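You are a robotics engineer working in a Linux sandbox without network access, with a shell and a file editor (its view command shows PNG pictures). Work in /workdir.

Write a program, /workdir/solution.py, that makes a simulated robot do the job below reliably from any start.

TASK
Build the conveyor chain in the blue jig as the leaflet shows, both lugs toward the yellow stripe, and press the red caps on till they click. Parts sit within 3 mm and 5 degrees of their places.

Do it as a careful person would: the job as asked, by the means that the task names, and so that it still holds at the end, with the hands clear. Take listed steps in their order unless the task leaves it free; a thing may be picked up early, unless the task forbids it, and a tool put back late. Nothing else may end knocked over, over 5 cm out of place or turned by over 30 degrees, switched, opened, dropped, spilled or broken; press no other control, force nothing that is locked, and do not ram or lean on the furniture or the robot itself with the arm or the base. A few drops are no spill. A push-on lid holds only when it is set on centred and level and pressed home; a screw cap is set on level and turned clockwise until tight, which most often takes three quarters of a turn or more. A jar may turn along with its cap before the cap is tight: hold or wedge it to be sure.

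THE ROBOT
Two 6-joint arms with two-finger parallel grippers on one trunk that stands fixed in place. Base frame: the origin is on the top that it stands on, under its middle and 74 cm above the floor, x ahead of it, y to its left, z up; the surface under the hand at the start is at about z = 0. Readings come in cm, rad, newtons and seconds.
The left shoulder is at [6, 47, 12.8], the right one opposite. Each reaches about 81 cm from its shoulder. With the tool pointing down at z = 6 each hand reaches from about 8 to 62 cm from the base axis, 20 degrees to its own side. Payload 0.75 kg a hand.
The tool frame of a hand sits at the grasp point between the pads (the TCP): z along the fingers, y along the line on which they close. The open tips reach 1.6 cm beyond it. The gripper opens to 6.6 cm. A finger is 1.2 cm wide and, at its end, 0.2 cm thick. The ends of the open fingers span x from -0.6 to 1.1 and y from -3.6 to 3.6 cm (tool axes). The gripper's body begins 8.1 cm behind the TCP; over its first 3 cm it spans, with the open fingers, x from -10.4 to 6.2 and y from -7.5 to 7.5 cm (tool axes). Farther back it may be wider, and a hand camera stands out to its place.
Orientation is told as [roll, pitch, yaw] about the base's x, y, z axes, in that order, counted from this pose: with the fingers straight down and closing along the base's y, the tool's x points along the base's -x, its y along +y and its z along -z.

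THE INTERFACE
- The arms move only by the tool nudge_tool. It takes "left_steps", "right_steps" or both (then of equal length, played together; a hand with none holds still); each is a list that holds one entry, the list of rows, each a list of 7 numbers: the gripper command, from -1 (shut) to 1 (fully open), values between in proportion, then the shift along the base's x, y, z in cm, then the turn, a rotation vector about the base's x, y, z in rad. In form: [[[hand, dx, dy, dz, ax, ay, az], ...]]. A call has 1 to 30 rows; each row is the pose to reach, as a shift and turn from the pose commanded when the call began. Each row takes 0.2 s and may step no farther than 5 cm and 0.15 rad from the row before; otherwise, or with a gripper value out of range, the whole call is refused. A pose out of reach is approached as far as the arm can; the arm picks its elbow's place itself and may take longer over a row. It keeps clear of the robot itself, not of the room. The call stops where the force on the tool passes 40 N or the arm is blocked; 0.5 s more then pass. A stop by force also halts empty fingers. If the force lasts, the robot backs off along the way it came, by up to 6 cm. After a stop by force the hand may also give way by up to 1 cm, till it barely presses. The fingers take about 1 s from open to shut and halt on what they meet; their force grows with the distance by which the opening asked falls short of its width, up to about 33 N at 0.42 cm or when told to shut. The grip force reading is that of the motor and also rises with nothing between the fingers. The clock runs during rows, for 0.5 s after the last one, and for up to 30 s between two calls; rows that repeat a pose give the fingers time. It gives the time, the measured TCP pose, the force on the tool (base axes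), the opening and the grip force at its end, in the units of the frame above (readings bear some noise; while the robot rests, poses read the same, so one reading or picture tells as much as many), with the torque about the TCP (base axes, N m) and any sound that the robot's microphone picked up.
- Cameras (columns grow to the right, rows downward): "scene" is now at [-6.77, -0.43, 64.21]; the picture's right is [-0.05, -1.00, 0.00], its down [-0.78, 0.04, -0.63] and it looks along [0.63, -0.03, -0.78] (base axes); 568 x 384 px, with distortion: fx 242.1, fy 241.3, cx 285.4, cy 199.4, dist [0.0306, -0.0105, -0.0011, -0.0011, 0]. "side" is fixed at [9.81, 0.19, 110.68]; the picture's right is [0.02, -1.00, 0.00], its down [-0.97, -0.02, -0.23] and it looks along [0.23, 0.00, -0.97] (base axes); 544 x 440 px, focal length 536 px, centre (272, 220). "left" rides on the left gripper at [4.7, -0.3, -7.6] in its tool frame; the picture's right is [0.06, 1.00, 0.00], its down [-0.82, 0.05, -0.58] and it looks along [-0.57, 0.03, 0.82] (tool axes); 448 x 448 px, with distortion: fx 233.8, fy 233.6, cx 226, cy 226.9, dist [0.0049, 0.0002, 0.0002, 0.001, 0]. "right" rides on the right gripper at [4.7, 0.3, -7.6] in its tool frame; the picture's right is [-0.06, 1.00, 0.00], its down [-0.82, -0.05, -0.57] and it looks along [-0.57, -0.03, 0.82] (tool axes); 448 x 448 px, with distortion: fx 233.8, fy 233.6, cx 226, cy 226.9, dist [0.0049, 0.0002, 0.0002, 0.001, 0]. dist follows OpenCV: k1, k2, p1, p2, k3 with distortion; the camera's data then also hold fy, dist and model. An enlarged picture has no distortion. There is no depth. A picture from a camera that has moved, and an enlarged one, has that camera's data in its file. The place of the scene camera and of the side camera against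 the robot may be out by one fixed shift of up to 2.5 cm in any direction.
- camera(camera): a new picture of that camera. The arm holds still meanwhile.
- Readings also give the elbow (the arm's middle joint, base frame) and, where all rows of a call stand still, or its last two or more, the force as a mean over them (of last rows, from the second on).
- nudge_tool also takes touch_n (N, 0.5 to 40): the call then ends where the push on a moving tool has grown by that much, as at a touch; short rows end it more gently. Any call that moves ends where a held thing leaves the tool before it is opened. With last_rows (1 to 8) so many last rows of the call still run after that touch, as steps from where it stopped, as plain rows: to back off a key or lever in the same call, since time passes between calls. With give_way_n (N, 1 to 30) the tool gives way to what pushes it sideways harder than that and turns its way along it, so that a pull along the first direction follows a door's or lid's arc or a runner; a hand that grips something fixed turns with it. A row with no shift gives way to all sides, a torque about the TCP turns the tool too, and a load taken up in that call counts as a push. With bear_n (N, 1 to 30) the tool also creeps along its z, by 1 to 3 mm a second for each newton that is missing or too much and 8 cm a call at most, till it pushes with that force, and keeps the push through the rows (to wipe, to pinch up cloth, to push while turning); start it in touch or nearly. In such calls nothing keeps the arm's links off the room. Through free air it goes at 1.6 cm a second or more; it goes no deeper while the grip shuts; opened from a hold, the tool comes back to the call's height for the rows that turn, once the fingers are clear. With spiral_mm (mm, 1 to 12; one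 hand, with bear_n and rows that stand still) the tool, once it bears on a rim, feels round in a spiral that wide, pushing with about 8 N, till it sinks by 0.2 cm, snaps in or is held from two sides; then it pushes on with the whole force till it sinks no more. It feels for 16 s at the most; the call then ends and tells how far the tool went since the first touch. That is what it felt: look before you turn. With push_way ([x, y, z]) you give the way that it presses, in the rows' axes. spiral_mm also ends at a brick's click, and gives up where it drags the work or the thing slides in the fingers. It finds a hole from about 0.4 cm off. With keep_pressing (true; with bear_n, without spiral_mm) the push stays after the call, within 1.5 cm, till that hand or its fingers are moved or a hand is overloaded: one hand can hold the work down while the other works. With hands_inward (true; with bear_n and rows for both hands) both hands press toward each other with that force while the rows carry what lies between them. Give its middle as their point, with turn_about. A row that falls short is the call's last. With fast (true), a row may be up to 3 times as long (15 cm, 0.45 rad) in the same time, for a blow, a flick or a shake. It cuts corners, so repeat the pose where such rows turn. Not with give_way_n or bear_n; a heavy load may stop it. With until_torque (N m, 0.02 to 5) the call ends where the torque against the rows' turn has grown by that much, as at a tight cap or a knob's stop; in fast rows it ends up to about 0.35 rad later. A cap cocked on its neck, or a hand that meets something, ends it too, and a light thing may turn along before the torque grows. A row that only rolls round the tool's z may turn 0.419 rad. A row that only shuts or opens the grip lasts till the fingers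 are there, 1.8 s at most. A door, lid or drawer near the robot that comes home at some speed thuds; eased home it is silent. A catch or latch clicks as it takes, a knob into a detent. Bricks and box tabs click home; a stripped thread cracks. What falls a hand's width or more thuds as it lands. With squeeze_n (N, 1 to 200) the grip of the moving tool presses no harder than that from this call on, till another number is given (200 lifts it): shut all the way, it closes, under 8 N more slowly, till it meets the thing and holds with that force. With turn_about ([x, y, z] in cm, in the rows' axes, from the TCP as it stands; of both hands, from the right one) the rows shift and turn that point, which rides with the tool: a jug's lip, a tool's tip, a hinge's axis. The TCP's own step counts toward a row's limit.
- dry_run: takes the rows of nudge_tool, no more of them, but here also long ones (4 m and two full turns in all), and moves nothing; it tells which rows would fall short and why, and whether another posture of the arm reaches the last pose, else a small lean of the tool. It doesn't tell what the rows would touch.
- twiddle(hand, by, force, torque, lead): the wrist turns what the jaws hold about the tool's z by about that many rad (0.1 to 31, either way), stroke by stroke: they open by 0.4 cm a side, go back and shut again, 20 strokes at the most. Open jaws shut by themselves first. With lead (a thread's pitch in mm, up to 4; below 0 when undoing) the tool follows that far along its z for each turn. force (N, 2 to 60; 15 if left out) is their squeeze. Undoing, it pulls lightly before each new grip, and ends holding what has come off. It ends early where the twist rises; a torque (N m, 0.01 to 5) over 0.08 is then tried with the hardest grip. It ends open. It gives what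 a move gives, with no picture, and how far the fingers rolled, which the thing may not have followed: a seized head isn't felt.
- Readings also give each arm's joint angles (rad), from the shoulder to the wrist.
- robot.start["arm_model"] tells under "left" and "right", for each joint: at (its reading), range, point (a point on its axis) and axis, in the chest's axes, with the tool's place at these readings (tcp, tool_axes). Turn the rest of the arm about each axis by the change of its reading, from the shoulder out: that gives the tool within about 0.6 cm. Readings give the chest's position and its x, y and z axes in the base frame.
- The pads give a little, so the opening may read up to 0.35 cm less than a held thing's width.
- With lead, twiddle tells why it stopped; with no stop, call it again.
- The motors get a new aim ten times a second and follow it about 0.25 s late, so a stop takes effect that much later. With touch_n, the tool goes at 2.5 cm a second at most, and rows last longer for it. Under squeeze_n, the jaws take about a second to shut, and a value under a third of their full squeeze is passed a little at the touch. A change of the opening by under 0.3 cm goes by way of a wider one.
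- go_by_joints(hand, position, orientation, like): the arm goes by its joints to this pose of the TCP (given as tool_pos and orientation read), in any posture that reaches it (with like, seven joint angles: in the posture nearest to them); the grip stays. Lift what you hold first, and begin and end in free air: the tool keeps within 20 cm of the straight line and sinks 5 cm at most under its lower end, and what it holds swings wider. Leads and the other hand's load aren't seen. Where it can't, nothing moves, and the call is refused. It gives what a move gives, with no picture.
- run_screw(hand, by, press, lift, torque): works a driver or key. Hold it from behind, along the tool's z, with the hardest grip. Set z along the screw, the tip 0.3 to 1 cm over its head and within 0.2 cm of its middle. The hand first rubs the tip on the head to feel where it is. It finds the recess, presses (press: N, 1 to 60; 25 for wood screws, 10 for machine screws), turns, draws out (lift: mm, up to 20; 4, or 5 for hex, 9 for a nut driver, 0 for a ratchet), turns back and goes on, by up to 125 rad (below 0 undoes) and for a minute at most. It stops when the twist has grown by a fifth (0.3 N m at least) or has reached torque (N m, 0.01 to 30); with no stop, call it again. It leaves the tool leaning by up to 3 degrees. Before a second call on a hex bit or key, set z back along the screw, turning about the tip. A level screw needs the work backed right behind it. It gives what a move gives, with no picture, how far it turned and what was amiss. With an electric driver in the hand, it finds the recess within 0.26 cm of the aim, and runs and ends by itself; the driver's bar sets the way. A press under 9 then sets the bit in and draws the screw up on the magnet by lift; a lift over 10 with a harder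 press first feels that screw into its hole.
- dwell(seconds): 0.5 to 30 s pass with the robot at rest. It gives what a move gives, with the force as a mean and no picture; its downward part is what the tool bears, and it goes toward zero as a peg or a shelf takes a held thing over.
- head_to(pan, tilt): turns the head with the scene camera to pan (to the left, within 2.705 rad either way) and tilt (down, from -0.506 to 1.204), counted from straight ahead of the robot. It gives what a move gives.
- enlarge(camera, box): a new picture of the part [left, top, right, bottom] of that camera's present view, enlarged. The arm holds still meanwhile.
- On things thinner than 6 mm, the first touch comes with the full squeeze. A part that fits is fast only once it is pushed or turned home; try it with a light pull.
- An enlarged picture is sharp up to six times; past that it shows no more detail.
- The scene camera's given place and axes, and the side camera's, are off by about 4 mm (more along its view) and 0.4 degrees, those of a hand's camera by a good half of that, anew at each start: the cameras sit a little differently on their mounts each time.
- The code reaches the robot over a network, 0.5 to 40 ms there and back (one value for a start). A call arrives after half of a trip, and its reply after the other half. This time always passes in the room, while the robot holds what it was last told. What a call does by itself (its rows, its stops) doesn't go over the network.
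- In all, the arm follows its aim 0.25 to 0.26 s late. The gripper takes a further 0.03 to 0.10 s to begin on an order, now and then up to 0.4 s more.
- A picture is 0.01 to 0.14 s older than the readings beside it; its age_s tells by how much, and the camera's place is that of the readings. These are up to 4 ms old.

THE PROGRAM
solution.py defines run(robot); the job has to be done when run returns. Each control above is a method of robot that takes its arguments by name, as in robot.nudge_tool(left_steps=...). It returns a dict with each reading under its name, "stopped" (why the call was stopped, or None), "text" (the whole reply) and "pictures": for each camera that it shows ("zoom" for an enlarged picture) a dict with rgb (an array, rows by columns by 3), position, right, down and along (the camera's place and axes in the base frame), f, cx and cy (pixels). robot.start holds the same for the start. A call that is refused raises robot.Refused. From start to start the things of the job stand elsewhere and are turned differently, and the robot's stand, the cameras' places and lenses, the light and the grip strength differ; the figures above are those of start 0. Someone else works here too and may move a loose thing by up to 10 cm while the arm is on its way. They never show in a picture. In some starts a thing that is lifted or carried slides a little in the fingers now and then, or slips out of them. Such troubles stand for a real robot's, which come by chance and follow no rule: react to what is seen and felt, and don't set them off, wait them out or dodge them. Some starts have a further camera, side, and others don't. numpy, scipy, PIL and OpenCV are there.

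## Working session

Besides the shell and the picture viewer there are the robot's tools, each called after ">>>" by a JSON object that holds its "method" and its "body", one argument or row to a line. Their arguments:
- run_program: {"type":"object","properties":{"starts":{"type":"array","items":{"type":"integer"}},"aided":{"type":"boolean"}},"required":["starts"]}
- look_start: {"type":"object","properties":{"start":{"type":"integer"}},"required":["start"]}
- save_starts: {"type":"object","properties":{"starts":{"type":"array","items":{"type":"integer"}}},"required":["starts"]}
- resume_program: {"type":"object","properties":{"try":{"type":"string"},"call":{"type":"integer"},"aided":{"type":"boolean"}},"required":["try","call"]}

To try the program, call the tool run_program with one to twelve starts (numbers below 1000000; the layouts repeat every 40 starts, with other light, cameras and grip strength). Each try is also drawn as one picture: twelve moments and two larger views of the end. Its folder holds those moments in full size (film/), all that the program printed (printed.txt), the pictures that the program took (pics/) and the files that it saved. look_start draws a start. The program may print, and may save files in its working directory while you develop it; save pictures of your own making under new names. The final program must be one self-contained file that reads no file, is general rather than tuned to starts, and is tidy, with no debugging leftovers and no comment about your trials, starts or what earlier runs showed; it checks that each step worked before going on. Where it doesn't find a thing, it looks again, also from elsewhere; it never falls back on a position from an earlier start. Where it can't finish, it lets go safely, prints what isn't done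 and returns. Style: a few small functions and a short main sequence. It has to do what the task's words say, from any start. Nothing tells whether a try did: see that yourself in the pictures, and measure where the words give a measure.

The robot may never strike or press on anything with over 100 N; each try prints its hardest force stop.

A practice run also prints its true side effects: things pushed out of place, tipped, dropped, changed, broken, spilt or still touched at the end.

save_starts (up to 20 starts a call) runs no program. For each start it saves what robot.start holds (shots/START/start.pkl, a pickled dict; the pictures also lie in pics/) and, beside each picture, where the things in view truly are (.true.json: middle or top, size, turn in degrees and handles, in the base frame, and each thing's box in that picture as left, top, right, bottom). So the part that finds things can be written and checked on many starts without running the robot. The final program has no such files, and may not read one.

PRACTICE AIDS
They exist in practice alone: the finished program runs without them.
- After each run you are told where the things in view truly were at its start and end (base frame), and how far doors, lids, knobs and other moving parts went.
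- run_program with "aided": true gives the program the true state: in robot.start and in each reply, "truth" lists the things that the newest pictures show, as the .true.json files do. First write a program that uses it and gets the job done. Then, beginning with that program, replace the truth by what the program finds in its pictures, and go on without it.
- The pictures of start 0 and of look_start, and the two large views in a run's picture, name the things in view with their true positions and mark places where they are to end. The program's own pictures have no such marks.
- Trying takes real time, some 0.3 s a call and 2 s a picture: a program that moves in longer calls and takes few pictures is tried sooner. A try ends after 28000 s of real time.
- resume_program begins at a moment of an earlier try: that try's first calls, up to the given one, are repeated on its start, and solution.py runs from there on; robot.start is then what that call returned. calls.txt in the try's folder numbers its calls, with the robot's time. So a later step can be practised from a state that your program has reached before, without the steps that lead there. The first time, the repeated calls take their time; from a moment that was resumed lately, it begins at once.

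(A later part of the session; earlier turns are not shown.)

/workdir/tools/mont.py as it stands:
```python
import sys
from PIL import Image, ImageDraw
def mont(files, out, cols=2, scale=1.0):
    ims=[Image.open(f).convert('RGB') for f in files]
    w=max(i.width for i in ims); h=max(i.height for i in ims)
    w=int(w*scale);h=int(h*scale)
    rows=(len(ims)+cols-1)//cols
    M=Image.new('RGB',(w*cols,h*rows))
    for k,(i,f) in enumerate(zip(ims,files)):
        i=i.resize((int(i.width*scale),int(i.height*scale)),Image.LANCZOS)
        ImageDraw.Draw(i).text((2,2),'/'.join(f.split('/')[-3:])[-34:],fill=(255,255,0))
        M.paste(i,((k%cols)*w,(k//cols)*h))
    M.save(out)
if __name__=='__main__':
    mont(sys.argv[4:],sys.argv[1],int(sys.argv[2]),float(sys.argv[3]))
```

View /workdir/view/a.png

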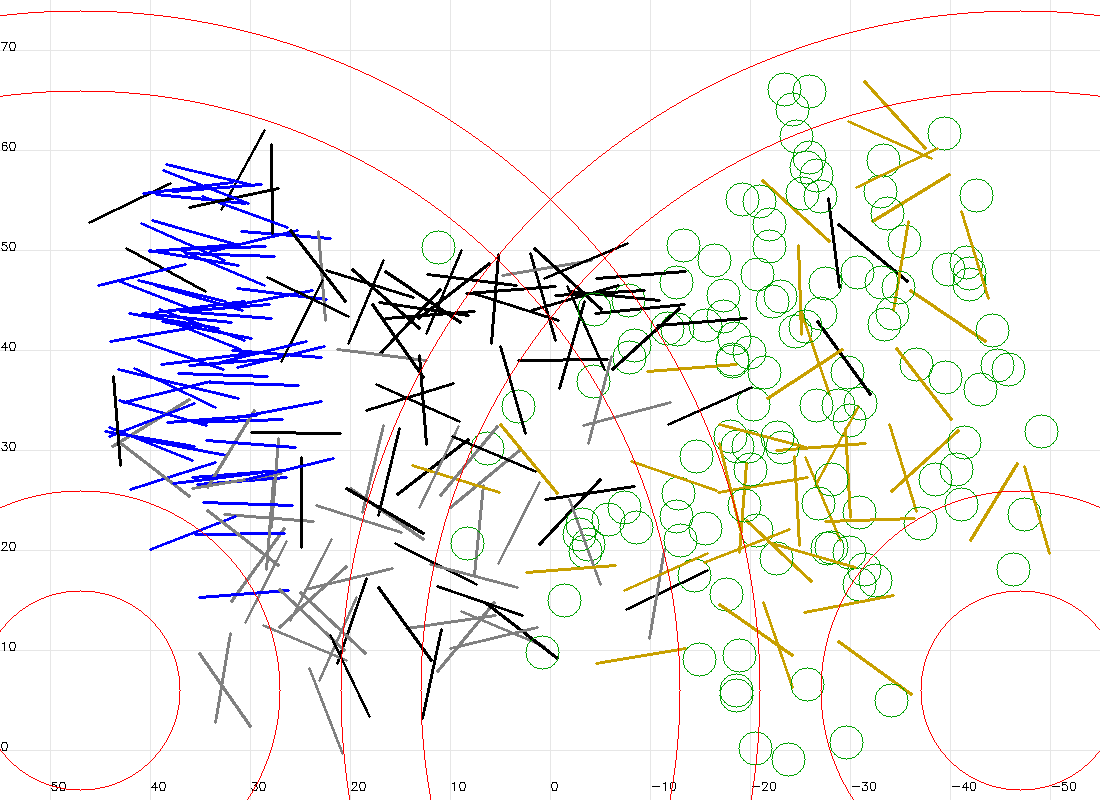

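```bash
cd /workdir; head -20 runs/003_start0/printed.txt; P=runs/003_start0/pics; python3 tools/mont.py view/a.png 3 1 $P/003_left.png $P/005_left.png $P/007_left.png $P/015_left.png $P/019_left.png $P/031_left.png
cat > tools/jigpos.py <<'EOF'
import pickle, numpy as np, cv2
for s in range(20):
    d=pickle.load(open(f'shots/{s}/start.pkl','rb')); p=d['pictures']['scene']
    im=p['rgb'].astype(float); m=((im[...,2]>1.25*im[...,0]+5)&(im[...,2]>1.12*im[...,1])).astype(np.uint8)
    m=cv2.morphologyEx(m,cv2.MORPH_CLOSE,np.ones((3,3)))
    n,l,st,c=cv2.connectedComponentsWithStats(m)
    k=[i for i in range(1,n) if st[i,4]>1000 and 150<c[i,0]<400 and st[i,2]>100]
    v,u=np.nonzero(l==k[0])
    xy=cv2.undistortPoints(np.c_[u,v].astype(float)[:,None],np.array([[p['f'],0,p['cx']],[0,p['fy'],p['cy']],[0,0,1]]),p['dist'])[:,0]
    D=xy[:,:1]*p['right']+xy[:,1:]*p['down']+p['along']; X=p['position']+D*((1.2-p['position'][2])/D[:,2:])
    r=cv2.minAreaRect(X[:,:2].astype(np.float32)); c=np.array(r[0])
    print(s,np.round(c,1),np.round(r[1],1),round(r[2],1),np.hypot(*(c-[6,47])).round(1),np.hypot(*(c-[6,-47])).round(1), d['left_tool_pos'],d['right_tool_pos'],d['left_orientation'])
EOF
python3 tools/jigpos.py
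```

```text
right cmd [ 22. -38.  28.] err [0.1  0.14 0.66] [ 0.4  -0.4   0.12] F [2.5, 2.7, 3.6] 6.59 None
left cmd [37. 19.  9.] err [-0.24 -0.04  0.51] [-0.34  1.43 -0.02] F [0.1, -1.2, 2.5] 6.59 None
left cmd [37. 19. 16.] err [-0.39  0.08 -0.98] [ 0.81  2.92 -0.28] F [-0.7, -0.2, -4.0] 6.59 None
left cmd [37.  3.  9.] err [-0.13  0.32 -0.29] [ 0.52  1.83 -0.18] F [-6.6, 9.9, -1.2] 6.59 None
left cmd [37.  3. 16.] err [-0.1   0.26 -0.28] [ 0.52  1.83 -0.18] F [-8.2, 12.0, -3.6] 6.59 None
left cmd [37. -9.  9.] err [-0.1   8.95  4.61] [ 0.69  1.89 -0.17] F [-3.6, 5.2, -0.7] 6.59 None
left cmd [37. -9. 16.] err [-0.08  8.95 -2.57] [ 0.92  2.12 -0.17] F [1.1, -1.2, -0.8] 6.59 None
left cmd [37. 19.  9.] err [-0.35  8.8  -1.66] [ 0.    0.52 -0.52] F [5.1, -3.7, 0.2] 6.59 None
left cmd [37. 19. 16.] err [-0.6   8.93 -2.02] [ 0.35  1.09 -0.52] F [-0.2, -0.2, -4.1] 6.59 None
left cmd [37.  3.  9.] err [-0.38  9.31 -1.62] [0.   0.17 0.  ] F [-4.5, 6.5, -0.7] 6.59 None
left cmd [37.  3. 16.] err [-0.24  9.13 -2.7 ] [ 0.92  1.03 -0.01] F [0.7, 0.1, -3.0] 6.59 None
left cmd [37. -9.  9.] err [-0.31  9.28 -1.92] [ 0.29  0.23 -0.12] F [-6.3, 11.7, -0.8] 6.59 None
left cmd [37. -9. 16.] err [-0.17  9.03 -1.89] [ 0.23  0.11 -0.11] F [-8.2, 10.8, -3.0] 6.59 None
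left cmd [37. 19.  9.] err [-0.34  8.75 -1.58] [ 1.78  0.28 -0.56] F [5.4, -3.3, -1.6] 6.59 None
left cmd [37. 19. 16.] err [-0.48  8.91 -2.13] [ 2.12  0.8  -0.2 ] F [-0.9, -0.1, -3.9] 6.59 None
left cmd [37.  3.  9.] err [-0.46  9.28 -1.5 ] [ 1.89 -0.18 -0.22] F [-5.1, 6.6, -0.7] 6.59 None
left cmd [37.  3. 16.] err [-0.3   9.17 -2.67] [2.98 0.69 0.03] F [0.7, 1.1, -3.4] 6.59 None
left cmd [37. -9.  9.] err [-0.22  9.28 -1.89] [ 2.18 -0.29 -0.22] F [-7.5, 12.1, -2.0] 6.59 None
left cmd [37. -9. 16.] err [-0.27  9.27 -2.14] [2.41 0.01 0.3 ] F [-5.5, 8.4, -2.2] 6.59 None
left cmd [37.  3. 16.] err [-0.21  8.65 -2.35] [ 0.52  0.52 -0.  ] F [6.2, -8.1, 1.4] 6.59 None
0 [37.2  4.4] [42.5  8.5] 89.6 52.9 60.1 [31.46, 16.08, 22.26] [32.41, -13.66, 22.25] [0.016, 0.016, -0.004]
1 [37.2 -6.1] [42.3  8.4] 90.0 61.6 51.5 [33.78, 10.23, 24.69] [33.95, -24.39, 26.46] [0.019, 0.014, -0.005]
2 [33.1 -0.6] [43.   8.7] 89.8 54.8 53.8 [27.35, 9.29, 27.54] [32.02, -14.9, 26.67] [0.017, 0.011, -0.004]
3 [27.3  4.3] [ 8.8 43. ] 0.3 47.7 55.6 [34.48, 7.49, 22.15] [29.67, -19.28, 29.61] [0.019, 0.012, -0.007]
4 [37.2  4.3] [ 7.9 41.6] 0.1 52.9 60.0 [36.31, 25.54, 22.36] [28.69, -1.4, 22.13] [0.012, 0.017, -0.002]
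5 [37.5  4.2] [42.8  8.6] 89.9 53.2 60.1 [33.85, 10.14, 24.85] [32.39, -13.91, 27.25] [0.017, 0.014, -0.004]
6 [37.5  4.2] [42.5  8.5] 89.8 53.2 60.1 [32.34, 14.2, 25.37] [31.42, -16.2, 26.88] [0.014, 0.014, -0.003]
7 [36.3  4.3] [42.2  8.3] 90.0 52.4 59.6 [30.46, 18.0, 27.13] [34.5, -6.45, 22.18] [0.016, 0.016, -0.003]
8 [38.   4.8] [ 8.7 43.2] 0.3 52.9 60.9 [33.61, 10.61, 22.19] [32.02, -14.8, 25.97] [0.019, 0.016, -0.005]
9 [37.1  3.9] [42.4  8.4] 89.3 53.1 59.7 [32.65, 13.38, 22.26] [31.93, -15.01, 27.65] [0.018, 0.013, -0.002]
10 [37.2  4.4] [ 8.3 42.4] 0.1 52.8 60.1 [35.96, 21.26, 22.3] [33.84, -9.51, 22.17] [0.014, 0.017, -0.004]
11 [32.5  4.4] [ 8.1 42. ] 0.2 50.1 57.8 [33.83, 24.61, 25.66] [27.58, -8.13, 27.39] [0.01, 0.016, -0.003]
12 [27.8  4.6] [42.9  8.4] 89.8 47.6 56.0 [29.0, 20.38, 28.45] [33.99, -8.99, 22.18] [0.014, 0.012, -0.002]
13 [37.8  4.1] [ 8.2 41.9] 0.0 53.4 60.2 [32.24, 14.47, 26.76] [30.39, -17.98, 28.19] [0.016, 0.014, -0.003]
14 [37.5  4.2] [ 8.4 41.9] 0.6 53.2 60.1 [32.37, 14.31, 27.08] [31.93, -14.86, 22.33] [0.016, 0.012, -0.005]
15 [31.9  4.3] [ 8.2 41.9] 1.1 50.0 57.5 [33.96, 9.53, 22.16] [31.12, -16.79, 26.04] [0.019, 0.014, -0.005]
16 [38.4  3.9] [ 8.2 42.6] 0.5 53.9 60.3 [31.71, 15.65, 25.34] [31.57, -15.73, 22.29] [0.016, 0.014, -0.005]
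17 [27.7  3.5] [ 8.3 42.8] 0.8 48.6 55.0 [26.88, 23.13, 31.11] [28.63, -1.76, 22.13] [0.014, 0.012, 0.0]
18 [26.6 -6.3] [ 8.2 41.6] 0.1 57.2 45.6 [39.48, 46.87, 20.2] [31.32, -27.82, 33.7] [0.002, 0.019, 0.0]
19 [31.2 -1.5] [ 8.3 41. ] 0.8 54.7 52.0 [33.16, 12.06, 22.21] [32.16, -14.56, 27.21] [0.017, 0.014, -0.005]Traceback (most recent call last):
  File "/workdir/tools/mont.py", line 15, in <module>
    mont(sys.argv[4:],sys.argv[1],int(sys.argv[2]),float(sys.argv[3]))
    ~~~~^^^^^^^^^^^^^^^^^^^^^^^^^^^^^^^^^^^^^^^^^^^^^^^^^^^^^^^^^^^^^^
  File "/workdir/tools/mont.py", line 4, in mont
    ims=[Image.open(f).convert('RGB') for f in files]
         ~~~~~~~~~~^^^
    fp = builtins.open(filename, "rb")
FileNotFoundError: [Errno 2] No such file or directory: 'runs/003_start0/pics/003_left.png'
```

View /workdir/view/a.png

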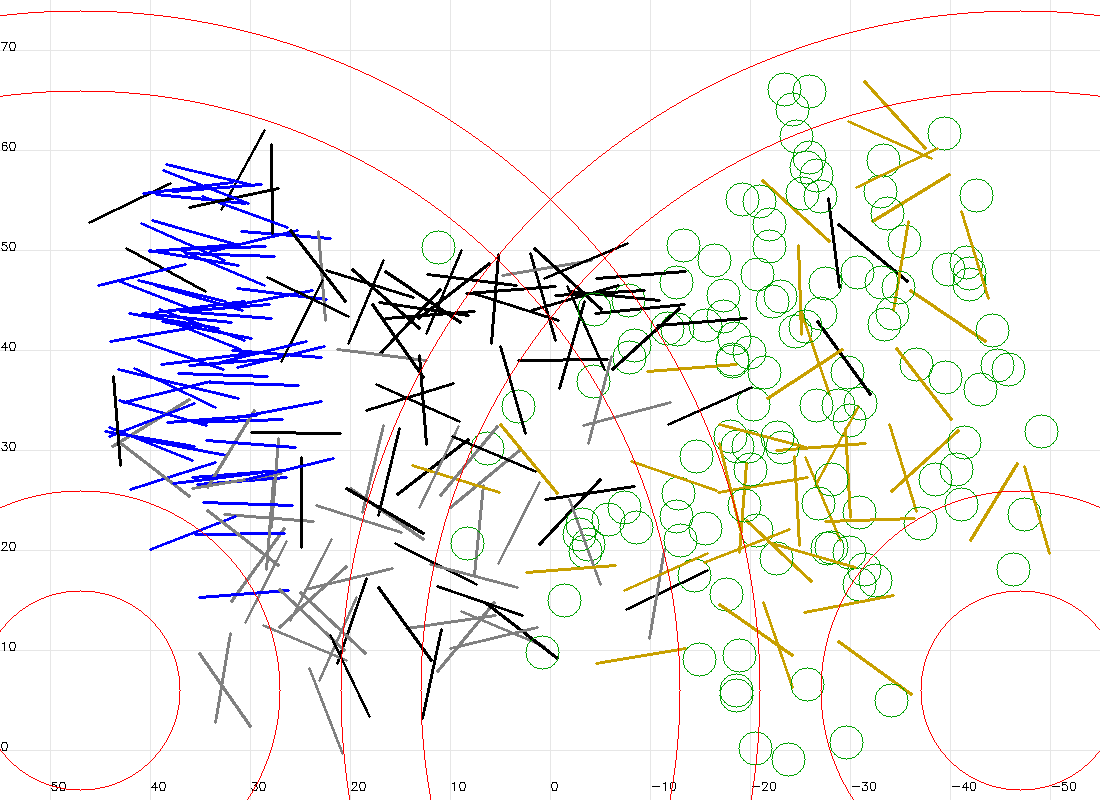

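```bash
cd /workdir; ls runs/003_start0 runs/003_start0/pics | grep -v json | tr '\n' ' '; python3 - <<'EOF'
import pickle,glob,numpy as np
from PIL import Image
f=glob.glob('runs/003_start0/**/log.pkl',recursive=True); print(f)
L=pickle.load(open(f[0],'rb'))
print(L[4]['r']['text']); print(L[3]['r']['text'])
ims=[L[i]['pic']['rgb'] for i in (0,1,2,8,14,30)]
Image.fromarray(np.vstack([np.hstack(ims[:3]),np.hstack(ims[3:])])).save('view/c.png')
EOF
```

```text
runs/003_start0: calls.txt film film.png log.pkl pics printed.txt solution.py  runs/003_start0/pics: 000_left.png 000_right.png 000_scene.png 000_side.png 004_left.png 006_left.png 008_left.png 010_left.png 013_left.png 015_left.png 017_left.png 020_left.png 022_left.png 024_left.png 027_left.png 029_left.png 031_left.png 034_left.png 036_left.png 038_left.png 041_left.png 043_left.png 048_right.png 050_right.png 053_right.png 055_right.png 057_right.png 059_right.png 062_right.png 064_right.png 066_right.png 068_right.png 071_right.png 073_right.png 075_right.png 078_right.png 080_right.png 082_right.png 085_right.png 087_right.png ['runs/003_start0/log.pkl']
time: 11.6
left_tool_pos: [36.9, -0.05, 13.61]
left_orientation: [-0.033, 0.012, -1.574]
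left_contact_force: [-3.6, 5.2, -0.7]
left_ft_torque: [0.01, -0.06, -0.04]
left_grip_width: 6.59
left_finger_force: 0.0
left_joint angles: [0.983, 0.984, 0.0, 0.276, 0.021, 1.911, -0.586]
left_elbow: [21.7, 23.5, 24.41]
left hand out of reach, approached as far as the arm can: row 2 (row 2: the arm is stretched; short by 1.7 cm and 0.0 rad)
right_tool_pos: [22.04, -37.89, 28.59]
right_orientation: [0.007, -0.004, 0.002]
right_contact_force: [1.7, 2.1, 2.0]
right_ft_torque: [0.0, -0.05, -0.06]
right_grip_width: 6.59
right_finger_force: 0.0
right_joint angles: [0.511, -0.557, 0.0, 1.888, 0.003, 1.805, 0.511]
right_elbow: [-3.41, -52.31, 41.41]
left joints allow a turn about the tool's z of: [2.443, -3.491]
chest position: [-0.02, -0.02, 12.81]
chest axes: [[1.0, 0.0, 0.0], [0.0, 1.0, 0.0], [0.0, 0.0, 1.0]]
head pan, tilt: [-0.047, 0.894]
time: 10.6
left_tool_pos: [36.9, 3.26, 15.72]
left_orientation: [-0.032, 0.009, -1.574]
left_contact_force: [-8.2, 12.0, -3.6]
left_ft_torque: [-0.06, -0.08, -0.08]
left_grip_width: 6.59
left_finger_force: 0.1
left_joint angles: [0.948, 0.728, 0.0, 0.696, 0.021, 1.744, -0.623]
left_elbow: [20.21, 27.19, 31.29]
right_tool_pos: [22.04, -37.89, 28.59]
right_orientation: [0.007, -0.004, 0.002]
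right_contact_force: [0.9, 2.2, 1.5]
right_ft_torque: [-0.01, -0.08, -0.05]
right_grip_width: 6.59
right_finger_force: 0.1
right_joint angles: [0.511, -0.557, 0.0, 1.888, 0.003, 1.805, 0.511]
right_elbow: [-3.41, -52.31, 41.41]
left joints allow a turn about the tool's z of: [2.443, -3.665]
chest position: [-0.02, -0.02, 12.81]
chest axes: [[1.0, 0.0, 0.0], [0.0, 1.0, 0.0], [0.0, 0.0, 1.0]]
head pan, tilt: [-0.047, 0.894]
```

View /workdir/view/c.png

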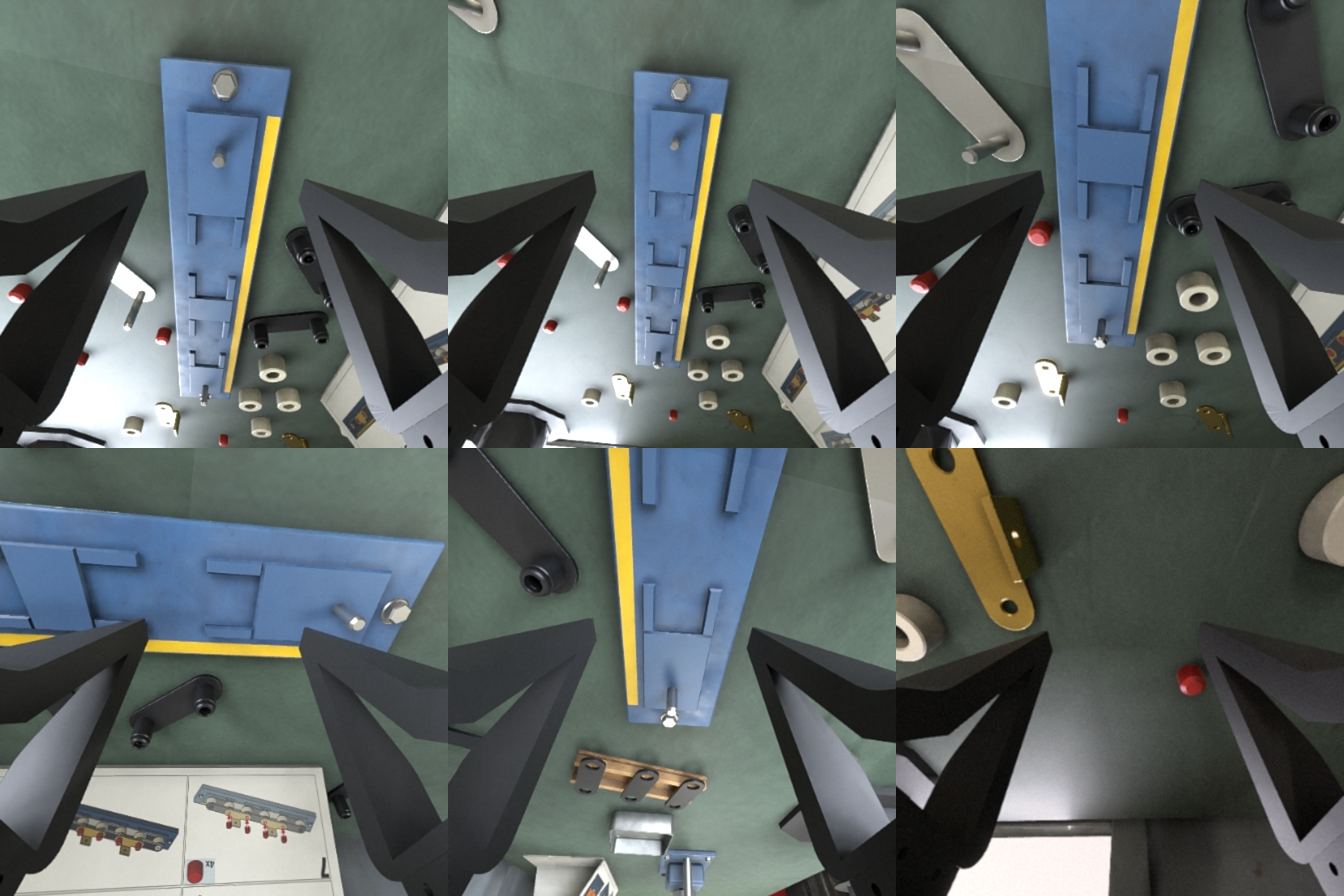

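```bash
cd /workdir; mkdir -p dev; cat > dev/kin.py <<'EOF'
import numpy as np, pickle
from scipy.spatial.transform import Rotation as Rot
DOWN=np.diag([-1.,1,-1])
UPPER,FORE,HAND,KINK=np.hypot(30,5.955),30.0,19.98,np.arctan2(5.955,30)
def rot(axis,a): return Rot.from_euler(axis,a).as_matrix()
def pose(p=(0,0,0),R=np.eye(3)):
    T=np.eye(4); T[:3,:3]=R; T[:3,3]=p; return T
def shoulder(side): return np.array([6,47 if side=='left' else -47,12.8])
def fk(side,q):
    R=rot('z',q[0]); p=shoulder(side)+R@rot('y',q[1]+KINK)@[0,0,UPPER]
    R=R@rot('y',q[1]+q[2]); p=p+R@[0,0,FORE]
    R=R@Rot.from_euler('ZYZ',q[3:]).as_matrix()
    return pose(p+R@[0,0,HAND],R)
def ik(side,T):
    w=T[:3,3]-HAND*T[:3,2]-shoulder(side); d=np.linalg.norm(w)
    c=(d*d-UPPER**2-FORE**2)/(2*UPPER*FORE)
    if c>1: return None
    b=np.arccos(c); a=np.arctan2(np.hypot(w[0],w[1]),w[2])-np.arctan2(FORE*np.sin(b),UPPER+FORE*c)
    q0=np.arctan2(w[1],w[0])
    R=(rot('z',q0)@rot('y',a+b)).T@T[:3,:3]
    return np.r_[q0,a-KINK,b+KINK,Rot.from_matrix(R).as_euler('ZYZ')]
def reading(r,side): return pose(r[side+'_tool_pos'],Rot.from_euler('xyz',r[side+'_orientation']).as_matrix()@DOWN)
EOF
cat > dev/explore.py <<'EOF'
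LOG=[]; MOV=[]
class Arm:
    def __init__(s,robot,side):
        s.robot=robot; s.side=side; s.read(robot.start); s.C=s.T.copy(); s.g=1
    def read(s,r):
        s.r=r; s.T=reading(r,s.side)
    def go(s,T,g=None,hold=0,step=3,quiet=False,**kw):
        q=ik(s.side,T)
        if q is None or q[2]<0.4: print('no reach',T[:3,3]); return None
        if g is not None: s.g=g
        d=T[:3,3]-s.C[:3,3]; w=Rot.from_matrix(T[:3,:3]@s.C[:3,:3].T).as_rotvec()
        n=int(max(np.linalg.norm(d)/step,np.linalg.norm(w)/0.14))+1
        rows=[[s.g,*(d*min(k,n)/n),*(w*min(k,n)/n)] for k in range(1,n+1+hold)]
        r=s.robot.nudge_tool(**{s.side+'_steps':[rows]},**kw)
        s.C=T.copy(); s.read(r)
        if r['stopped']: s.C=s.T.copy()
        MOV.append(dict(side=s.side,C=T.copy(),r={k:v for k,v in r.items() if k!='pictures'}))
        if not quiet: print(s.side,r['time'],'cmd',np.round(T[:3,3],2),'err',np.round(s.T[:3,3]-T[:3,3],2),np.round(1000*(ik(s.side,s.T)-q)),'F',r[s.side+'_contact_force'],r[s.side+'_grip_width'],r['stopped'],[l for l in r['text'].split('\n') if 'reach' in l or 'sound' in l])
        return r
    def shot(s,box=None,tag=''):
        if box is None: p=s.robot.camera(camera=s.side)['pictures'][s.side]
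        else: p=s.robot.enlarge(camera=s.side,box=box)['pictures']['zoom']
        LOG.append(dict(tag=tag,side=s.side,pic=p,r={k:v for k,v in s.r.items() if k!='pictures'}))
        return p
def down(p,yaw,pitch=0): return pose(p,rot('z',np.radians(yaw))@DOWN@rot('y',-np.radians(pitch)))
EOF
python3 - <<'EOF'
import sys; sys.path.insert(0,'dev')
from kin import *
L=pickle.load(open('runs/003_start0/log.pkl','rb'))
for l in L[::5]:
    s=l['side']; T=reading(l['r'],s); p=l['pic']
    C=pose(p['position'],np.c_[p['right'],p['down'],p['along']])
    print(s,ik(s,T).round(3),l['r'][s+'_joint angles'],(np.linalg.inv(T)@C)[:3].round(4).tolist())
EOF
cat dev/kin.py dev/explore.py > solution.py; cat >> solution.py <<'EOF'
def run(robot):
    L=Arm(robot,'left'); R=Arm(robot,'right')
    R.go(down([22,-38,25],0))
    L.go(down([37,12,10],-90))
    q=ik('left',L.C)
    for j in range(6):
        print('joint',j)
        for d in (0.03,0.002,0.002,-0.005,-0.005,-0.005,-0.005,-0.005,-0.005,-0.03,-0.002,0,0.03):
            q[j]+=d*(1 if j<3 else 2); print(d,end=' '); L.go(fk('left',q))
    for k in range(3):
        r=robot.dwell(seconds=5); L.read(r); print(np.round(1000*(ik('left',L.T)-q)),r['left_contact_force'])
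    pickle.dump((LOG,MOV),open('log.pkl','wb'))
EOF
```

```text
left [-0.729  0.274  1.658 -0.022  1.225  0.85 ] [0.73, 0.274, 0.0, 1.658, 0.023, 1.225, -0.85] [[0.0586, -0.8171, -0.5736, 4.6448], [0.9983, 0.0474, 0.0346, -0.3396], [-0.0011, -0.5746, 0.8184, -7.5419]]
left [-0.982  1.022  0.209 -0.023  1.945  0.584] [0.983, 1.018, 0.0, 0.218, 0.023, 1.941, -0.585] [[0.0596, -0.8181, -0.572, 4.6297], [0.9983, 0.0484, 0.0348, -0.3402], [-0.0008, -0.573, 0.8195, -7.4494]]
left [-9.89e-01  8.25e-01  8.03e-01 -1.00e-03  1.52e+00 -9.87e-01] [0.99, 0.824, 0.0, 0.805, 0.0, 1.518, 0.988] [[0.0606, -0.8152, -0.576, 4.7494], [0.9982, 0.0498, 0.0346, -0.3617], [0.0005, -0.577, 0.8167, -7.543]]
left [-0.859  0.421  1.299  0.025  1.469 -2.433] [0.859, 0.421, 0.0, 1.3, -0.024, 1.468, 2.433] [[0.0602, -0.8163, -0.5744, 4.7642], [0.9982, 0.0502, 0.0333, -0.2084], [0.0017, -0.5755, 0.8178, -7.5509]]
right [ 0.998  1.051  0.304  0.021  1.811 -0.566] [0.998, 1.052, 0.0, 0.302, 0.021, 1.812, -0.567] [[-0.0606, -0.816, -0.5749, 4.7178], [0.9981, -0.0489, -0.0359, 0.3562], [0.0013, -0.576, 0.8174, -7.4805]]
right [0.597 0.13  1.869 0.008 1.162 0.584] [0.597, 0.131, 0.0, 1.869, 0.009, 1.164, 0.583] [[-0.0602, -0.8159, -0.5752, 4.7662], [0.9982, -0.049, -0.035, 0.2685], [0.0003, -0.5763, 0.8173, -7.523]]
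right [0.473 0.131 2.015 0.005 1.028 2.03 ] [0.471, 0.131, 0.0, 2.016, 0.007, 1.026, 2.028] [[-0.0605, -0.8177, -0.5725, 4.6631], [0.9981, -0.0503, -0.0335, 0.2182], [-0.0014, -0.5736, 0.8192, -7.5221]]
right [0.949 0.718 0.877 0.01  1.601 2.512] [0.949, 0.719, 0.0, 0.876, 0.01, 1.6, 2.512] [[-0.0604, -0.8166, -0.5741, 4.6841], [0.9981, -0.0501, -0.0337, 0.2032], [-0.0013, -0.575, 0.8181, -7.5175]]
```

>>> {"method": "run_program", "body": {
  "starts": [0,1]
}}

```text
start 0: the program ran to its end; ended at 80 s after 83 calls; force stops 0; side effects: none; picture: runs/004_start0/film.png
truly, at the start (base frame, cm): pin link middle [27.1, 6.5, 2.3], turned 130.0 degrees; lug plate middle [30.3, -27.1, 1.4], turned -86.0 degrees; pin link middle [18.5, 29.2, 2.3], turned 144.0 degrees; lug plate middle [55.2, -36.1, 1.4], turned -59.0 degrees; bush link middle [58.0, 30.7, 1.4], turned 152.0 degrees; inner plate middle [33.7, 38.7, 1.6], turned -106.0 degrees; bush link middle [45.9, 9.6, 1.4], turned -53.0 degrees; inner plate middle [39.5, 36.9, 1.6], turned -109.0 degrees; bush link middle [45.3, 0.7, 1.4], turned 16.0 degrees; inner plate middle [45.2, 35.1, 1.6], turned -106.0 degrees; chain roller middle [43.4, -17.3, 0.9], turned 3.0 degrees; chain roller middle [23.8, -30.9, 0.9], turned -7.0 degrees; chain roller middle [46.7, -27.5, 0.9], turned 107.0 degrees; chain roller middle [45.0, -7.8, 0.9], turned 4.0 degrees; chain roller middle [61.4, -24.6, 0.9], turned 150.0 degrees; chain roller middle [49.0, -16.4, 0.9], turned 80.0 degrees
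truly, at the end (base frame, cm): pin link middle [27.1, 6.5, 2.3], turned 130.0 degrees; lug plate middle [30.3, -27.1, 1.4], turned -86.0 degrees; pin link middle [18.5, 29.2, 2.3], turned 144.0 degrees; lug plate middle [55.2, -36.1, 1.4], turned -59.0 degrees; bush link middle [58.0, 30.7, 1.4], turned 152.0 degrees; inner plate middle [33.7, 38.7, 1.6], turned -106.0 degrees; bush link middle [45.9, 9.6, 1.4], turned -53.0 degrees; inner plate middle [39.5, 36.9, 1.6], turned -109.0 degrees; bush link middle [45.3, 0.7, 1.4], turned 16.0 degrees; inner plate middle [45.2, 35.1, 1.6], turned -106.0 degrees; chain roller middle [43.4, -17.3, 0.9], turned 3.0 degrees; chain roller middle [23.8, -30.9, 0.9], turned -7.0 degrees; chain roller middle [46.7, -27.5, 0.9], turned 107.0 degrees; chain roller middle [45.0, -7.8, 0.9], turned 4.0 degrees; chain roller middle [61.4, -24.6, 0.9], turned 150.0 degrees; chain roller middle [49.0, -16.4, 0.9], turned 80.0 degrees
0.  13.] F [0.0, 0.1, 1.1] 6.59 None []
-0.005 left 50.4 cmd [36.98 12.28  9.85] err [-0.16  0.19 -0.04] [  8.  10. -14. -20.  30.  12.] F [0.4, 0.1, 0.3] 6.59 None []
-0.03 left 51.1 cmd [37.78 11.38  9.87] err [-0.22  0.15 -0.09] [  8.   8. -11. -23.  27.  11.] F [1.4, -1.8, 1.3] 6.59 None []
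-0.002 left 51.8 cmd [37.83 11.32  9.88] err [-0.26  0.19 -0.11] [  8.   9. -11. -24.  30.  14.] F [-2.0, 2.3, 0.3] 6.59 None []
0 left 52.6 cmd [37.83 11.32  9.88] err [-0.26  0.19 -0.11] [  8.   9. -11. -24.  30.  14.] F [-1.7, 0.7, 1.1] 6.59 None []
0.03 left 53.3 cmd [37.03 12.22  9.85] err [-0.05  0.   -0.06] [  9.   8. -10. -23.  15.  13.] F [1.1, -1.2, -0.2] 6.59 None []
joint 5
0.03 left 54.1 cmd [37.03 12.22  9.85] err [-0.15  0.08 -0.07] [  9.   8. -10. -24.  21.   8.] F [1.4, -1.6, 1.4] 6.59 None []
0.002 left 54.9 cmd [37.03 12.22  9.85] err [-0.12  0.11 -0.08] [  9.   9. -11. -23.  23.  11.] F [-0.1, -0.8, 0.3] 6.59 None []
0.002 left 55.6 cmd [37.03 12.22  9.85] err [-0.2   0.1  -0.08] [  9.   9. -12. -25.  26.  14.] F [-0.7, 0.2, 0.3] 6.59 None []
-0.005 left 56.3 cmd [37.03 12.22  9.85] err [-0.17  0.19 -0.1 ] [  8.  10. -12. -20.  28.  15.] F [-1.9, 0.9, 0.2] 6.59 None []
-0.005 left 57.1 cmd [37.03 12.22  9.85] err [-0.17  0.2  -0.1 ] [  9.   9. -11. -21.  27.  21.] F [0.3, 1.6, 0.5] 6.59 None []
-0.005 left 57.8 cmd [37.03 12.22  9.85] err [-0.16  0.19 -0.1 ] [  9.   9. -11. -21.  27.  17.] F [-0.6, -0.5, 0.4] 6.59 None []
-0.005 left 58.5 cmd [37.03 12.22  9.85] err [-0.16  0.19 -0.1 ] [  9.   9. -11. -21.  27.  20.] F [-0.3, -0.3, 0.4] 6.59 None []
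-0.005 left 59.3 cmd [37.03 12.22  9.85] err [-0.15  0.18 -0.11] [  9.   9. -10. -20.  25.  16.] F [-0.5, -0.6, 1.2] 6.59 None []
-0.005 left 60.0 cmd [37.03 12.22  9.85] err [-0.13  0.15 -0.11] [  9.   9. -10. -22.  23.  23.] F [2.1, -1.6, 0.5] 6.59 None []
-0.03 left 60.7 cmd [37.03 12.22  9.85] err [-0.09  0.1  -0.15] [  8.  10. -10. -20.  19.  20.] F [4.2, -4.4, 0.8] 6.59 None []
-0.002 left 61.5 cmd [37.03 12.22  9.85] err [-0.15  0.08 -0.17] [  9.   9.  -8. -25.  19.  23.] F [1.6, -1.9, 0.5] 6.59 None []
0 left 62.2 cmd [37.03 12.22  9.85] err [-0.15  0.08 -0.17] [  9.   9.  -8. -25.  19.  23.] F [1.2, -2.6, 0.5] 6.59 None []
0.03 left 62.9 cmd [37.03 12.22  9.85] err [-0.1   0.08 -0.18] [  9.   9.  -9. -23.  17.  12.] F [3.3, -3.4, 1.3] 6.59 None []
[  9.   9.  -6. -23.  16.  12.] [2.2, -1.6, 0.8]
[  9.  10.  -7. -23.  18.  12.] [1.3, -1.0, 0.2]
[  9.   9.  -5. -23.  17.  13.] [0.7, -1.7, 1.7]

start 1: the program ran to its end; ended at 80 s after 83 calls; force stops 0; side effects: none; picture: runs/004_start1/film.png
truly, at the start (base frame, cm): pin link middle [15.3, 23.7, 2.3], turned 132.0 degrees; lug plate middle [28.2, -35.3, 1.4], turned -163.0 degrees; pin link middle [22.0, 7.1, 2.3], turned -6.0 degrees; lug plate middle [63.5, -34.5, 1.4], turned 42.0 degrees; bush link middle [42.8, 14.0, 1.4], turned -43.0 degrees; inner plate middle [39.3, 26.9, 1.6], turned -76.0 degrees; bush link middle [23.8, -2.0, 1.4], turned 137.0 degrees; inner plate middle [45.1, 28.2, 1.6], turned -79.0 degrees; bush link middle [44.1, -9.0, 1.4], turned 96.0 degrees; inner plate middle [50.9, 29.6, 1.6], turned -76.0 degrees; chain roller middle [23.6, -47.4, 0.9], turned 175.0 degrees; chain roller middle [15.6, -17.6, 0.9], turned -57.0 degrees; chain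 roller middle [30.3, -23.2, 0.9], turned 59.0 degrees; chain roller middle [50.9, -35.4, 0.9], turned -68.0 degrees; chain roller middle [23.4, -12.6, 0.9], turned -159.0 degrees; chain roller middle [38.1, -45.8, 0.9], turned 65.0 degrees
truly, at the end (base frame, cm): pin link middle [15.3, 23.7, 2.3], turned 132.0 degrees; lug plate middle [28.2, -35.3, 1.4], turned -163.0 degrees; pin link middle [22.0, 7.1, 2.3], turned -6.0 degrees; lug plate middle [63.5, -34.5, 1.4], turned 42.0 degrees; bush link middle [42.8, 14.0, 1.4], turned -43.0 degrees; inner plate middle [39.3, 26.9, 1.6], turned -76.0 degrees; bush link middle [23.8, -2.0, 1.4], turned 137.0 degrees; inner plate middle [45.1, 28.2, 1.6], turned -79.0 degrees; bush link middle [44.1, -9.0, 1.4], turned 96.0 degrees; inner plate middle [50.9, 29.6, 1.6], turned -76.0 degrees; chain roller middle [23.6, -47.4, 0.9], turned 175.0 degrees; chain roller middle [15.6, -17.6, 0.9], turned -57.0 degrees; chain roller middle [30.3, -23.2, 0.9], turned 59.0 degrees; chain roller middle [50.9, -35.4, 0.9], turned -68.0 degrees; chain roller middle [23.4, -12.6, 0.9], turned -159.0 degrees; chain roller middle [38.1, -45.8, 0.9], turned 65.0 degrees
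  -9. -24.  31.  14.] F [-1.2, 0.9, -0.1] 6.6 None []
-0.005 left 50.5 cmd [36.98 12.28  9.85] err [-0.32  0.32  0.08] [ 10.   3.  -8. -24.  33.  14.] F [-0.5, 0.2, 0.1] 6.6 None []
-0.03 left 51.2 cmd [37.78 11.38  9.87] err [-0.37  0.31  0.05] [ 10.   4.  -9. -27.  35.  14.] F [0.2, -0.9, 0.1] 6.6 None []
-0.002 left 52.0 cmd [37.83 11.32  9.88] err [-0.36  0.31  0.04] [ 10.   4.  -9. -27.  35.  15.] F [-0.1, -1.5, 0.5] 6.6 None []
0 left 52.7 cmd [37.83 11.32  9.88] err [-0.36  0.31  0.04] [ 10.   4.  -9. -27.  35.  15.] F [-0.7, 0.1, 1.0] 6.6 None []
0.03 left 53.5 cmd [37.03 12.22  9.85] err [-0.26  0.21  0.05] [  9.   6. -10. -25.  30.  14.] F [-2.1, 1.2, -0.5] 6.6 None []
joint 5
0.03 left 54.2 cmd [37.03 12.22  9.85] err [-0.3   0.25  0.05] [ 10.   5.  -9. -26.  31.  16.] F [-2.3, 1.4, -0.3] 6.6 None []
0.002 left 54.9 cmd [37.03 12.22  9.85] err [-0.3   0.24  0.05] [ 10.   5.  -9. -26.  31.  12.] F [-3.2, 1.5, -0.3] 6.6 None []
0.002 left 55.7 cmd [37.03 12.22  9.85] err [-0.34  0.32  0.05] [ 10.   4.  -8. -25.  34.  10.] F [-4.5, 5.7, -1.3] 6.6 None []
-0.005 left 56.4 cmd [37.03 12.22  9.85] err [-0.22  0.21  0.06] [ 10.   5. -10. -25.  28.  20.] F [1.0, -1.3, 0.0] 6.6 None []
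-0.005 left 57.1 cmd [37.03 12.22  9.85] err [-0.2   0.23  0.05] [ 10.   5.  -9. -23.  28.  24.] F [0.1, -0.1, 0.7] 6.6 None []
-0.005 left 57.9 cmd [37.03 12.22  9.85] err [-0.21  0.26  0.05] [  9.   5.  -9. -22.  29.  18.] F [-1.4, 1.2, 0.3] 6.6 None []
-0.005 left 58.6 cmd [37.03 12.22  9.85] err [-0.22  0.21  0.05] [ 10.   5. -10. -25.  28.  28.] F [2.4, -1.2, 0.9] 6.6 None []
-0.005 left 59.4 cmd [37.03 12.22  9.85] err [-0.21  0.24  0.04] [ 10.   5.  -8. -23.  27.  22.] F [-0.2, 0.1, 0.0] 6.6 None []
-0.005 left 60.1 cmd [37.03 12.22  9.85] err [-0.21  0.16  0.02] [  9.   6. -10. -24.  27.  22.] F [1.2, -2.4, 1.4] 6.6 None []
-0.03 left 60.8 cmd [37.03 12.22  9.85] err [-0.19  0.17  0.01] [ 10.   7. -11. -25.  27.  23.] F [0.7, -1.0, 0.2] 6.6 None []
-0.002 left 61.6 cmd [37.03 12.22  9.85] err [-0.19  0.17  0.01] [ 10.   7. -11. -25.  27.  26.] F [0.6, -0.2, 0.0] 6.6 None []
0 left 62.3 cmd [37.03 12.22  9.85] err [-0.2   0.17  0.  ] [  9.   7. -10. -25.  26.  25.] F [-0.1, -1.3, -0.1] 6.6 None []
0.03 left 63.0 cmd [37.03 12.22  9.85] err [-0.19  0.15  0.  ] [ 10.   6.  -9. -26.  24.  11.] F [2.1, -3.2, 1.2] 6.6 None []
[ 10.   5.  -7. -24.  24.  11.] [0.9, -2.1, 0.4]
[ 11.   5.  -7. -26.  25.  12.] [1.4, -0.3, 1.1]
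[ 11.   5.  -5. -26.  24.  12.] [0.6, -1.5, 0.4]
```

```bash
cd /workdir; python3 - <<'EOF'
import sys; sys.path.insert(0,'dev')
from kin import *
np.set_printoptions(suppress=True,linewidth=200)
L,M=pickle.load(open('runs/004_start0/log.pkl','rb'))
q0=ik('left',M[1]['C'])
for m in M[1:68]:
    r=m['r']; j=np.array(r['left_joint angles'])[[0,1,3,4,5,6]]*[-1,1,1,-1,1,-1]
    f=lambda v:' '.join('%5.1f'%x for x in 1000*v)
    print(' '.join('%3.0f'%x for x in 1000*(ik('left',m['C'])-q0)),'|',' '.join('%3.0f'%x for x in 1000*(j-q0)),'|',f(ik('left',reading(r,'left'))-j))
EOF
```

```text
  0   0   0   0   0   0 |   3  -3   7 -19  22   8 |  -0.8   0.2   0.2  -0.0  -0.9  -1.2
 30  -0   0   0  -0   0 |  34   0   1 -19  22  12 |   1.3  -0.5   2.7  -1.3  -1.2   0.3
 32  -0  -0   0   0  -0 |  34   0   1 -19  22  13 |   1.5   0.1   1.4  -1.3  -0.4  -0.6
 34  -0   0   0  -0  -0 |  34   2  -0 -19  22  13 |   1.6  -0.6   0.7  -1.3   0.0  -0.4
 29  -0   0   0  -0   0 |  34   2  -0 -19  22  13 |   1.4   0.5  -0.7  -1.3   0.3  -0.7
 24  -0   0   0  -0   0 |  34   4  -2 -19  22  12 |   1.4  -1.2   0.4  -1.3   0.9   0.3
 19  -0   0   0  -0   0 |  34   4  -2 -19  22  12 |  -1.1  -1.6   0.7  -0.5   0.3  -0.3
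 14  -0   0   0  -0   0 |  27   4  -2 -19  22  12 |   0.7  -0.8  -0.6   0.2   1.5  -0.7
  9  -0  -0   0   0   0 |  24   4  -2 -19  22  12 |   0.4  -1.6   0.4  -1.9  -0.9  -0.5
  4  -0  -0   0   0   0 |  19   4  -4 -19  22  12 |   0.8  -1.7   2.8  -1.9  -1.2  -0.1
-26  -0   0   0  -0   0 | -11   5  -6 -24  29  13 |   1.2   0.5   0.2  -0.8  -0.6   1.1
-28  -0  -0   0   0   0 | -11   7  -7 -24  29  13 |   0.6  -0.4  -0.2  -0.8  -0.2   0.6
-28  -0  -0   0   0   0 | -13   7  -9 -24  29  13 |   0.5  -0.1   1.3  -0.9  -0.1  -0.5
  2   0  -0   0   0  -0 |   8   7  -9 -24  29  15 |  -0.6  -0.2   0.7   0.7   0.7  -0.1
  2  30  -0   0   0  -0 |   8  32  -9 -24  26  17 |   1.3   0.1  -1.2  -1.8   0.1  -0.6
  2  32  -0  -0   0   0 |   8  32  -9 -24  22  17 |   0.6  -0.4   0.1  -0.1  -0.9  -0.6
  2  34   0  -0  -0   0 |   8  33  -9 -24  22  17 |   1.2  -0.5   1.9  -1.6  -2.2   0.4
  2  29  -0  -0  -0   0 |   8  33  -9 -24  24  17 |   1.0  -0.8   2.3  -1.0  -2.2   0.0
  2  24  -0   0   0   0 |   8  33  -9 -24  22  17 |   1.5  -0.6   1.9  -1.6  -2.2   0.7
  2  19  -0   0  -0   0 |   8  33  -9 -24  28  17 |   0.6  -0.2   0.8   0.2  -1.0  -0.9
  2  14  -0   0   0   0 |   8  33  -9 -24  24  17 |   1.0   0.4  -0.5  -0.4   1.6  -0.2
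  2   9  -0   0   0   0 |   8  33  -9 -24  28  17 |   0.9  -0.5   0.3   0.2  -0.2  -1.6
  2   4  -0   0  -0   0 |   8  30  -9 -24  26  17 |   1.9  -0.8   0.3  -1.6  -1.3   0.0
  2 -26  -0   0   0   0 |   8   4 -11 -24  29  17 |   1.6  -1.4   2.2  -1.1  -1.0   0.6
  2 -28  -0  -0  -0  -0 |  10   2 -11 -24  28  17 |  -0.9  -1.2   0.8  -0.2  -0.4  -1.1
  2 -28  -0  -0  -0  -0 |  10   2 -11 -24  28  17 |  -0.6  -1.4   0.5  -0.9  -0.5  -0.6
  2   2  -0  -0   0   0 |  10   5  -9 -23  24  17 |   0.4  -0.3   0.6  -1.3  -1.9   0.3
  2   2  30   0   0   0 |  10   7  15 -23  22  17 |  -1.1  -1.9   1.9   0.4  -1.6  -0.6
  2   2  32  -0  -0   0 |  10   7  21 -23  21  17 |  -0.5  -1.6   0.1   0.2  -2.2  -1.0
  2   2  34   0  -0   0 |  10   7  22 -23  19  17 |   0.5  -1.0   1.3  -1.2  -1.7   0.5
  2   2  29   0   0   0 |  10   7  22 -23  26  17 |  -0.2  -0.8   0.9  -0.2   0.1  -0.9
  2   2  24   0  -0   0 |  10   7  22 -23  28  17 |  -0.0  -0.4  -0.8  -0.2  -0.6  -0.8
  2   2  19   0   0   0 |  10   9  14 -23  19  17 |  -0.7  -2.0   1.8   1.2  -1.5  -1.4
  2   2  14  -0  -0   0 |  10   9  10 -23  29  17 |   0.1  -2.1   1.4   0.3  -2.0  -0.6
  2   2   9  -0   0   0 |  10   9   7 -23  22  17 |  -0.5  -2.2   0.7   0.8  -1.2  -1.1
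  2   2   4  -0  -0  -0 |  10   9   1 -23  26  17 |   0.6  -2.3   2.4  -0.6  -2.2   0.3
  2   2 -26   0   0  -0 |  10   9 -30 -21  29  17 |  -0.2  -1.2   0.9  -1.2  -0.6   0.1
  2   2 -28  -0  -0   0 |  10   9 -33 -21  29  17 |   0.2  -0.7  -1.0  -1.7   0.2   0.5
  2   2 -28  -0  -0   0 |  10   9 -33 -21  29  17 |   0.3  -0.5  -1.3  -1.7   0.4   0.7
  2   2   2   0  -0   0 |  10   9 -14 -23  24  19 |  -0.1   0.3  -0.9  -1.2  -0.1  -1.2
  2   2   2  60  -0   0 |  10   9 -12  33  26  19 |   0.5   0.2  -0.8  -1.1   0.3  -2.1
  2   2   2  64  -0  -0 |  10  11 -12  38  28  17 |   0.4  -1.9   0.2  -0.3  -2.3  -0.6
  2   2   2  68  -0   0 |  10  11 -12  42  26  17 |   0.2  -0.9  -1.7   0.8   1.4   0.2
  2   2   2  58   0   0 |  10  11 -12  38  26  19 |   0.5  -1.5   0.3  -0.3  -0.8  -1.5
  2   2   2  48  -0   0 |  10  11 -12  30  26  19 |   0.3  -0.5  -1.6  -0.3   0.5  -1.9
  2   2   2  38  -0   0 |  10  11 -12  17  29  19 |   1.0  -1.1  -0.4   0.1   1.3  -0.3
  2   2   2  28  -0   0 |  10  11 -12   7  24  17 |  -0.2  -1.9   0.7   0.0   0.0  -2.0
  2   2   2  18  -0   0 |  10  11 -12   2  22  17 |   0.8  -0.9  -0.6  -1.5   1.3  -1.5
  2   2   2   8  -0   0 |  10  11 -12 -10  28  15 |   0.9  -1.5   0.8  -1.5  -0.4  -0.4
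  2   2   2 -52  -0   0 |  10  11 -12 -66  26  17 |   0.6  -0.6  -0.1  -1.8  -0.5  -1.0
  2   2   2 -56   0   0 |  10  11 -11 -72  26  13 |   0.2  -0.5  -1.0  -1.1   0.9  -0.0
  2   2   2 -56   0   0 |  10  11 -11 -75  26  13 |   0.3  -0.9  -0.3  -1.0   0.3  -1.0
  2   2   2   4   0   0 |  10  11 -11 -24  26  13 |   0.1  -0.4  -1.5  -0.0   1.8  -1.1
  2   2   2   4  60   0 |  10  11 -11 -16  78  13 |   0.4  -0.6   0.0  -0.2  -0.0  -0.6
  2   2   2   4  64   0 |  10  11 -11 -17  84  13 |   1.1  -1.0   0.5  -0.1  -1.3   0.1
  2   2   2   4  68   0 |  10  11 -11 -17  87  13 |   1.1  -1.3   1.6  -0.3  -2.2   0.0
  2   2   2   4  58   0 |  10  11 -11 -16  84  13 |   0.8  -0.3   0.1  -0.5  -0.8  -0.3
  2   2   2   4  48   0 |  10  11 -11 -16  78  13 |   1.2  -1.0   1.4  -1.7   0.3   0.6
  2   2   2   4  38   0 |  10  11 -11 -21  70  13 |   0.4  -0.8   1.6   0.7  -2.1  -1.2
  2   2   2   4  28   0 |  10  11 -11 -19  52  13 |   1.1  -1.8   2.1  -1.8  -2.1   0.4
  2   2   2   4  18   0 |  10  11 -11 -19  49  13 |   0.8  -1.2   1.5  -1.0  -1.1  -0.1
  2   2   2   4   8   0 |  10  11 -11 -16  36  13 |   0.6   0.4  -0.5   0.2   1.9  -1.0
  2   2   2   4 -52   0 |  10  11  -9 -19 -25  13 |   0.1  -0.7   0.1  -0.3  -0.4  -1.7
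  2   2   2   4 -56   0 |  10  11  -9 -21 -25  13 |   0.3  -0.4  -0.1   0.9  -1.3   0.7
  2   2   2   4 -56   0 |  10  11  -9 -21 -25  15 |   0.3  -0.4  -0.1   0.9  -1.3  -1.3
  2   2   2   4   4   0 |  10  11  -9 -19  21  15 |   0.6  -1.6   1.1   0.4  -2.6  -1.8
  2   2   2   4   4  60 |  10  11  -9 -19  26  69 |   0.9  -1.3   1.1  -1.3  -1.3  -1.2
```

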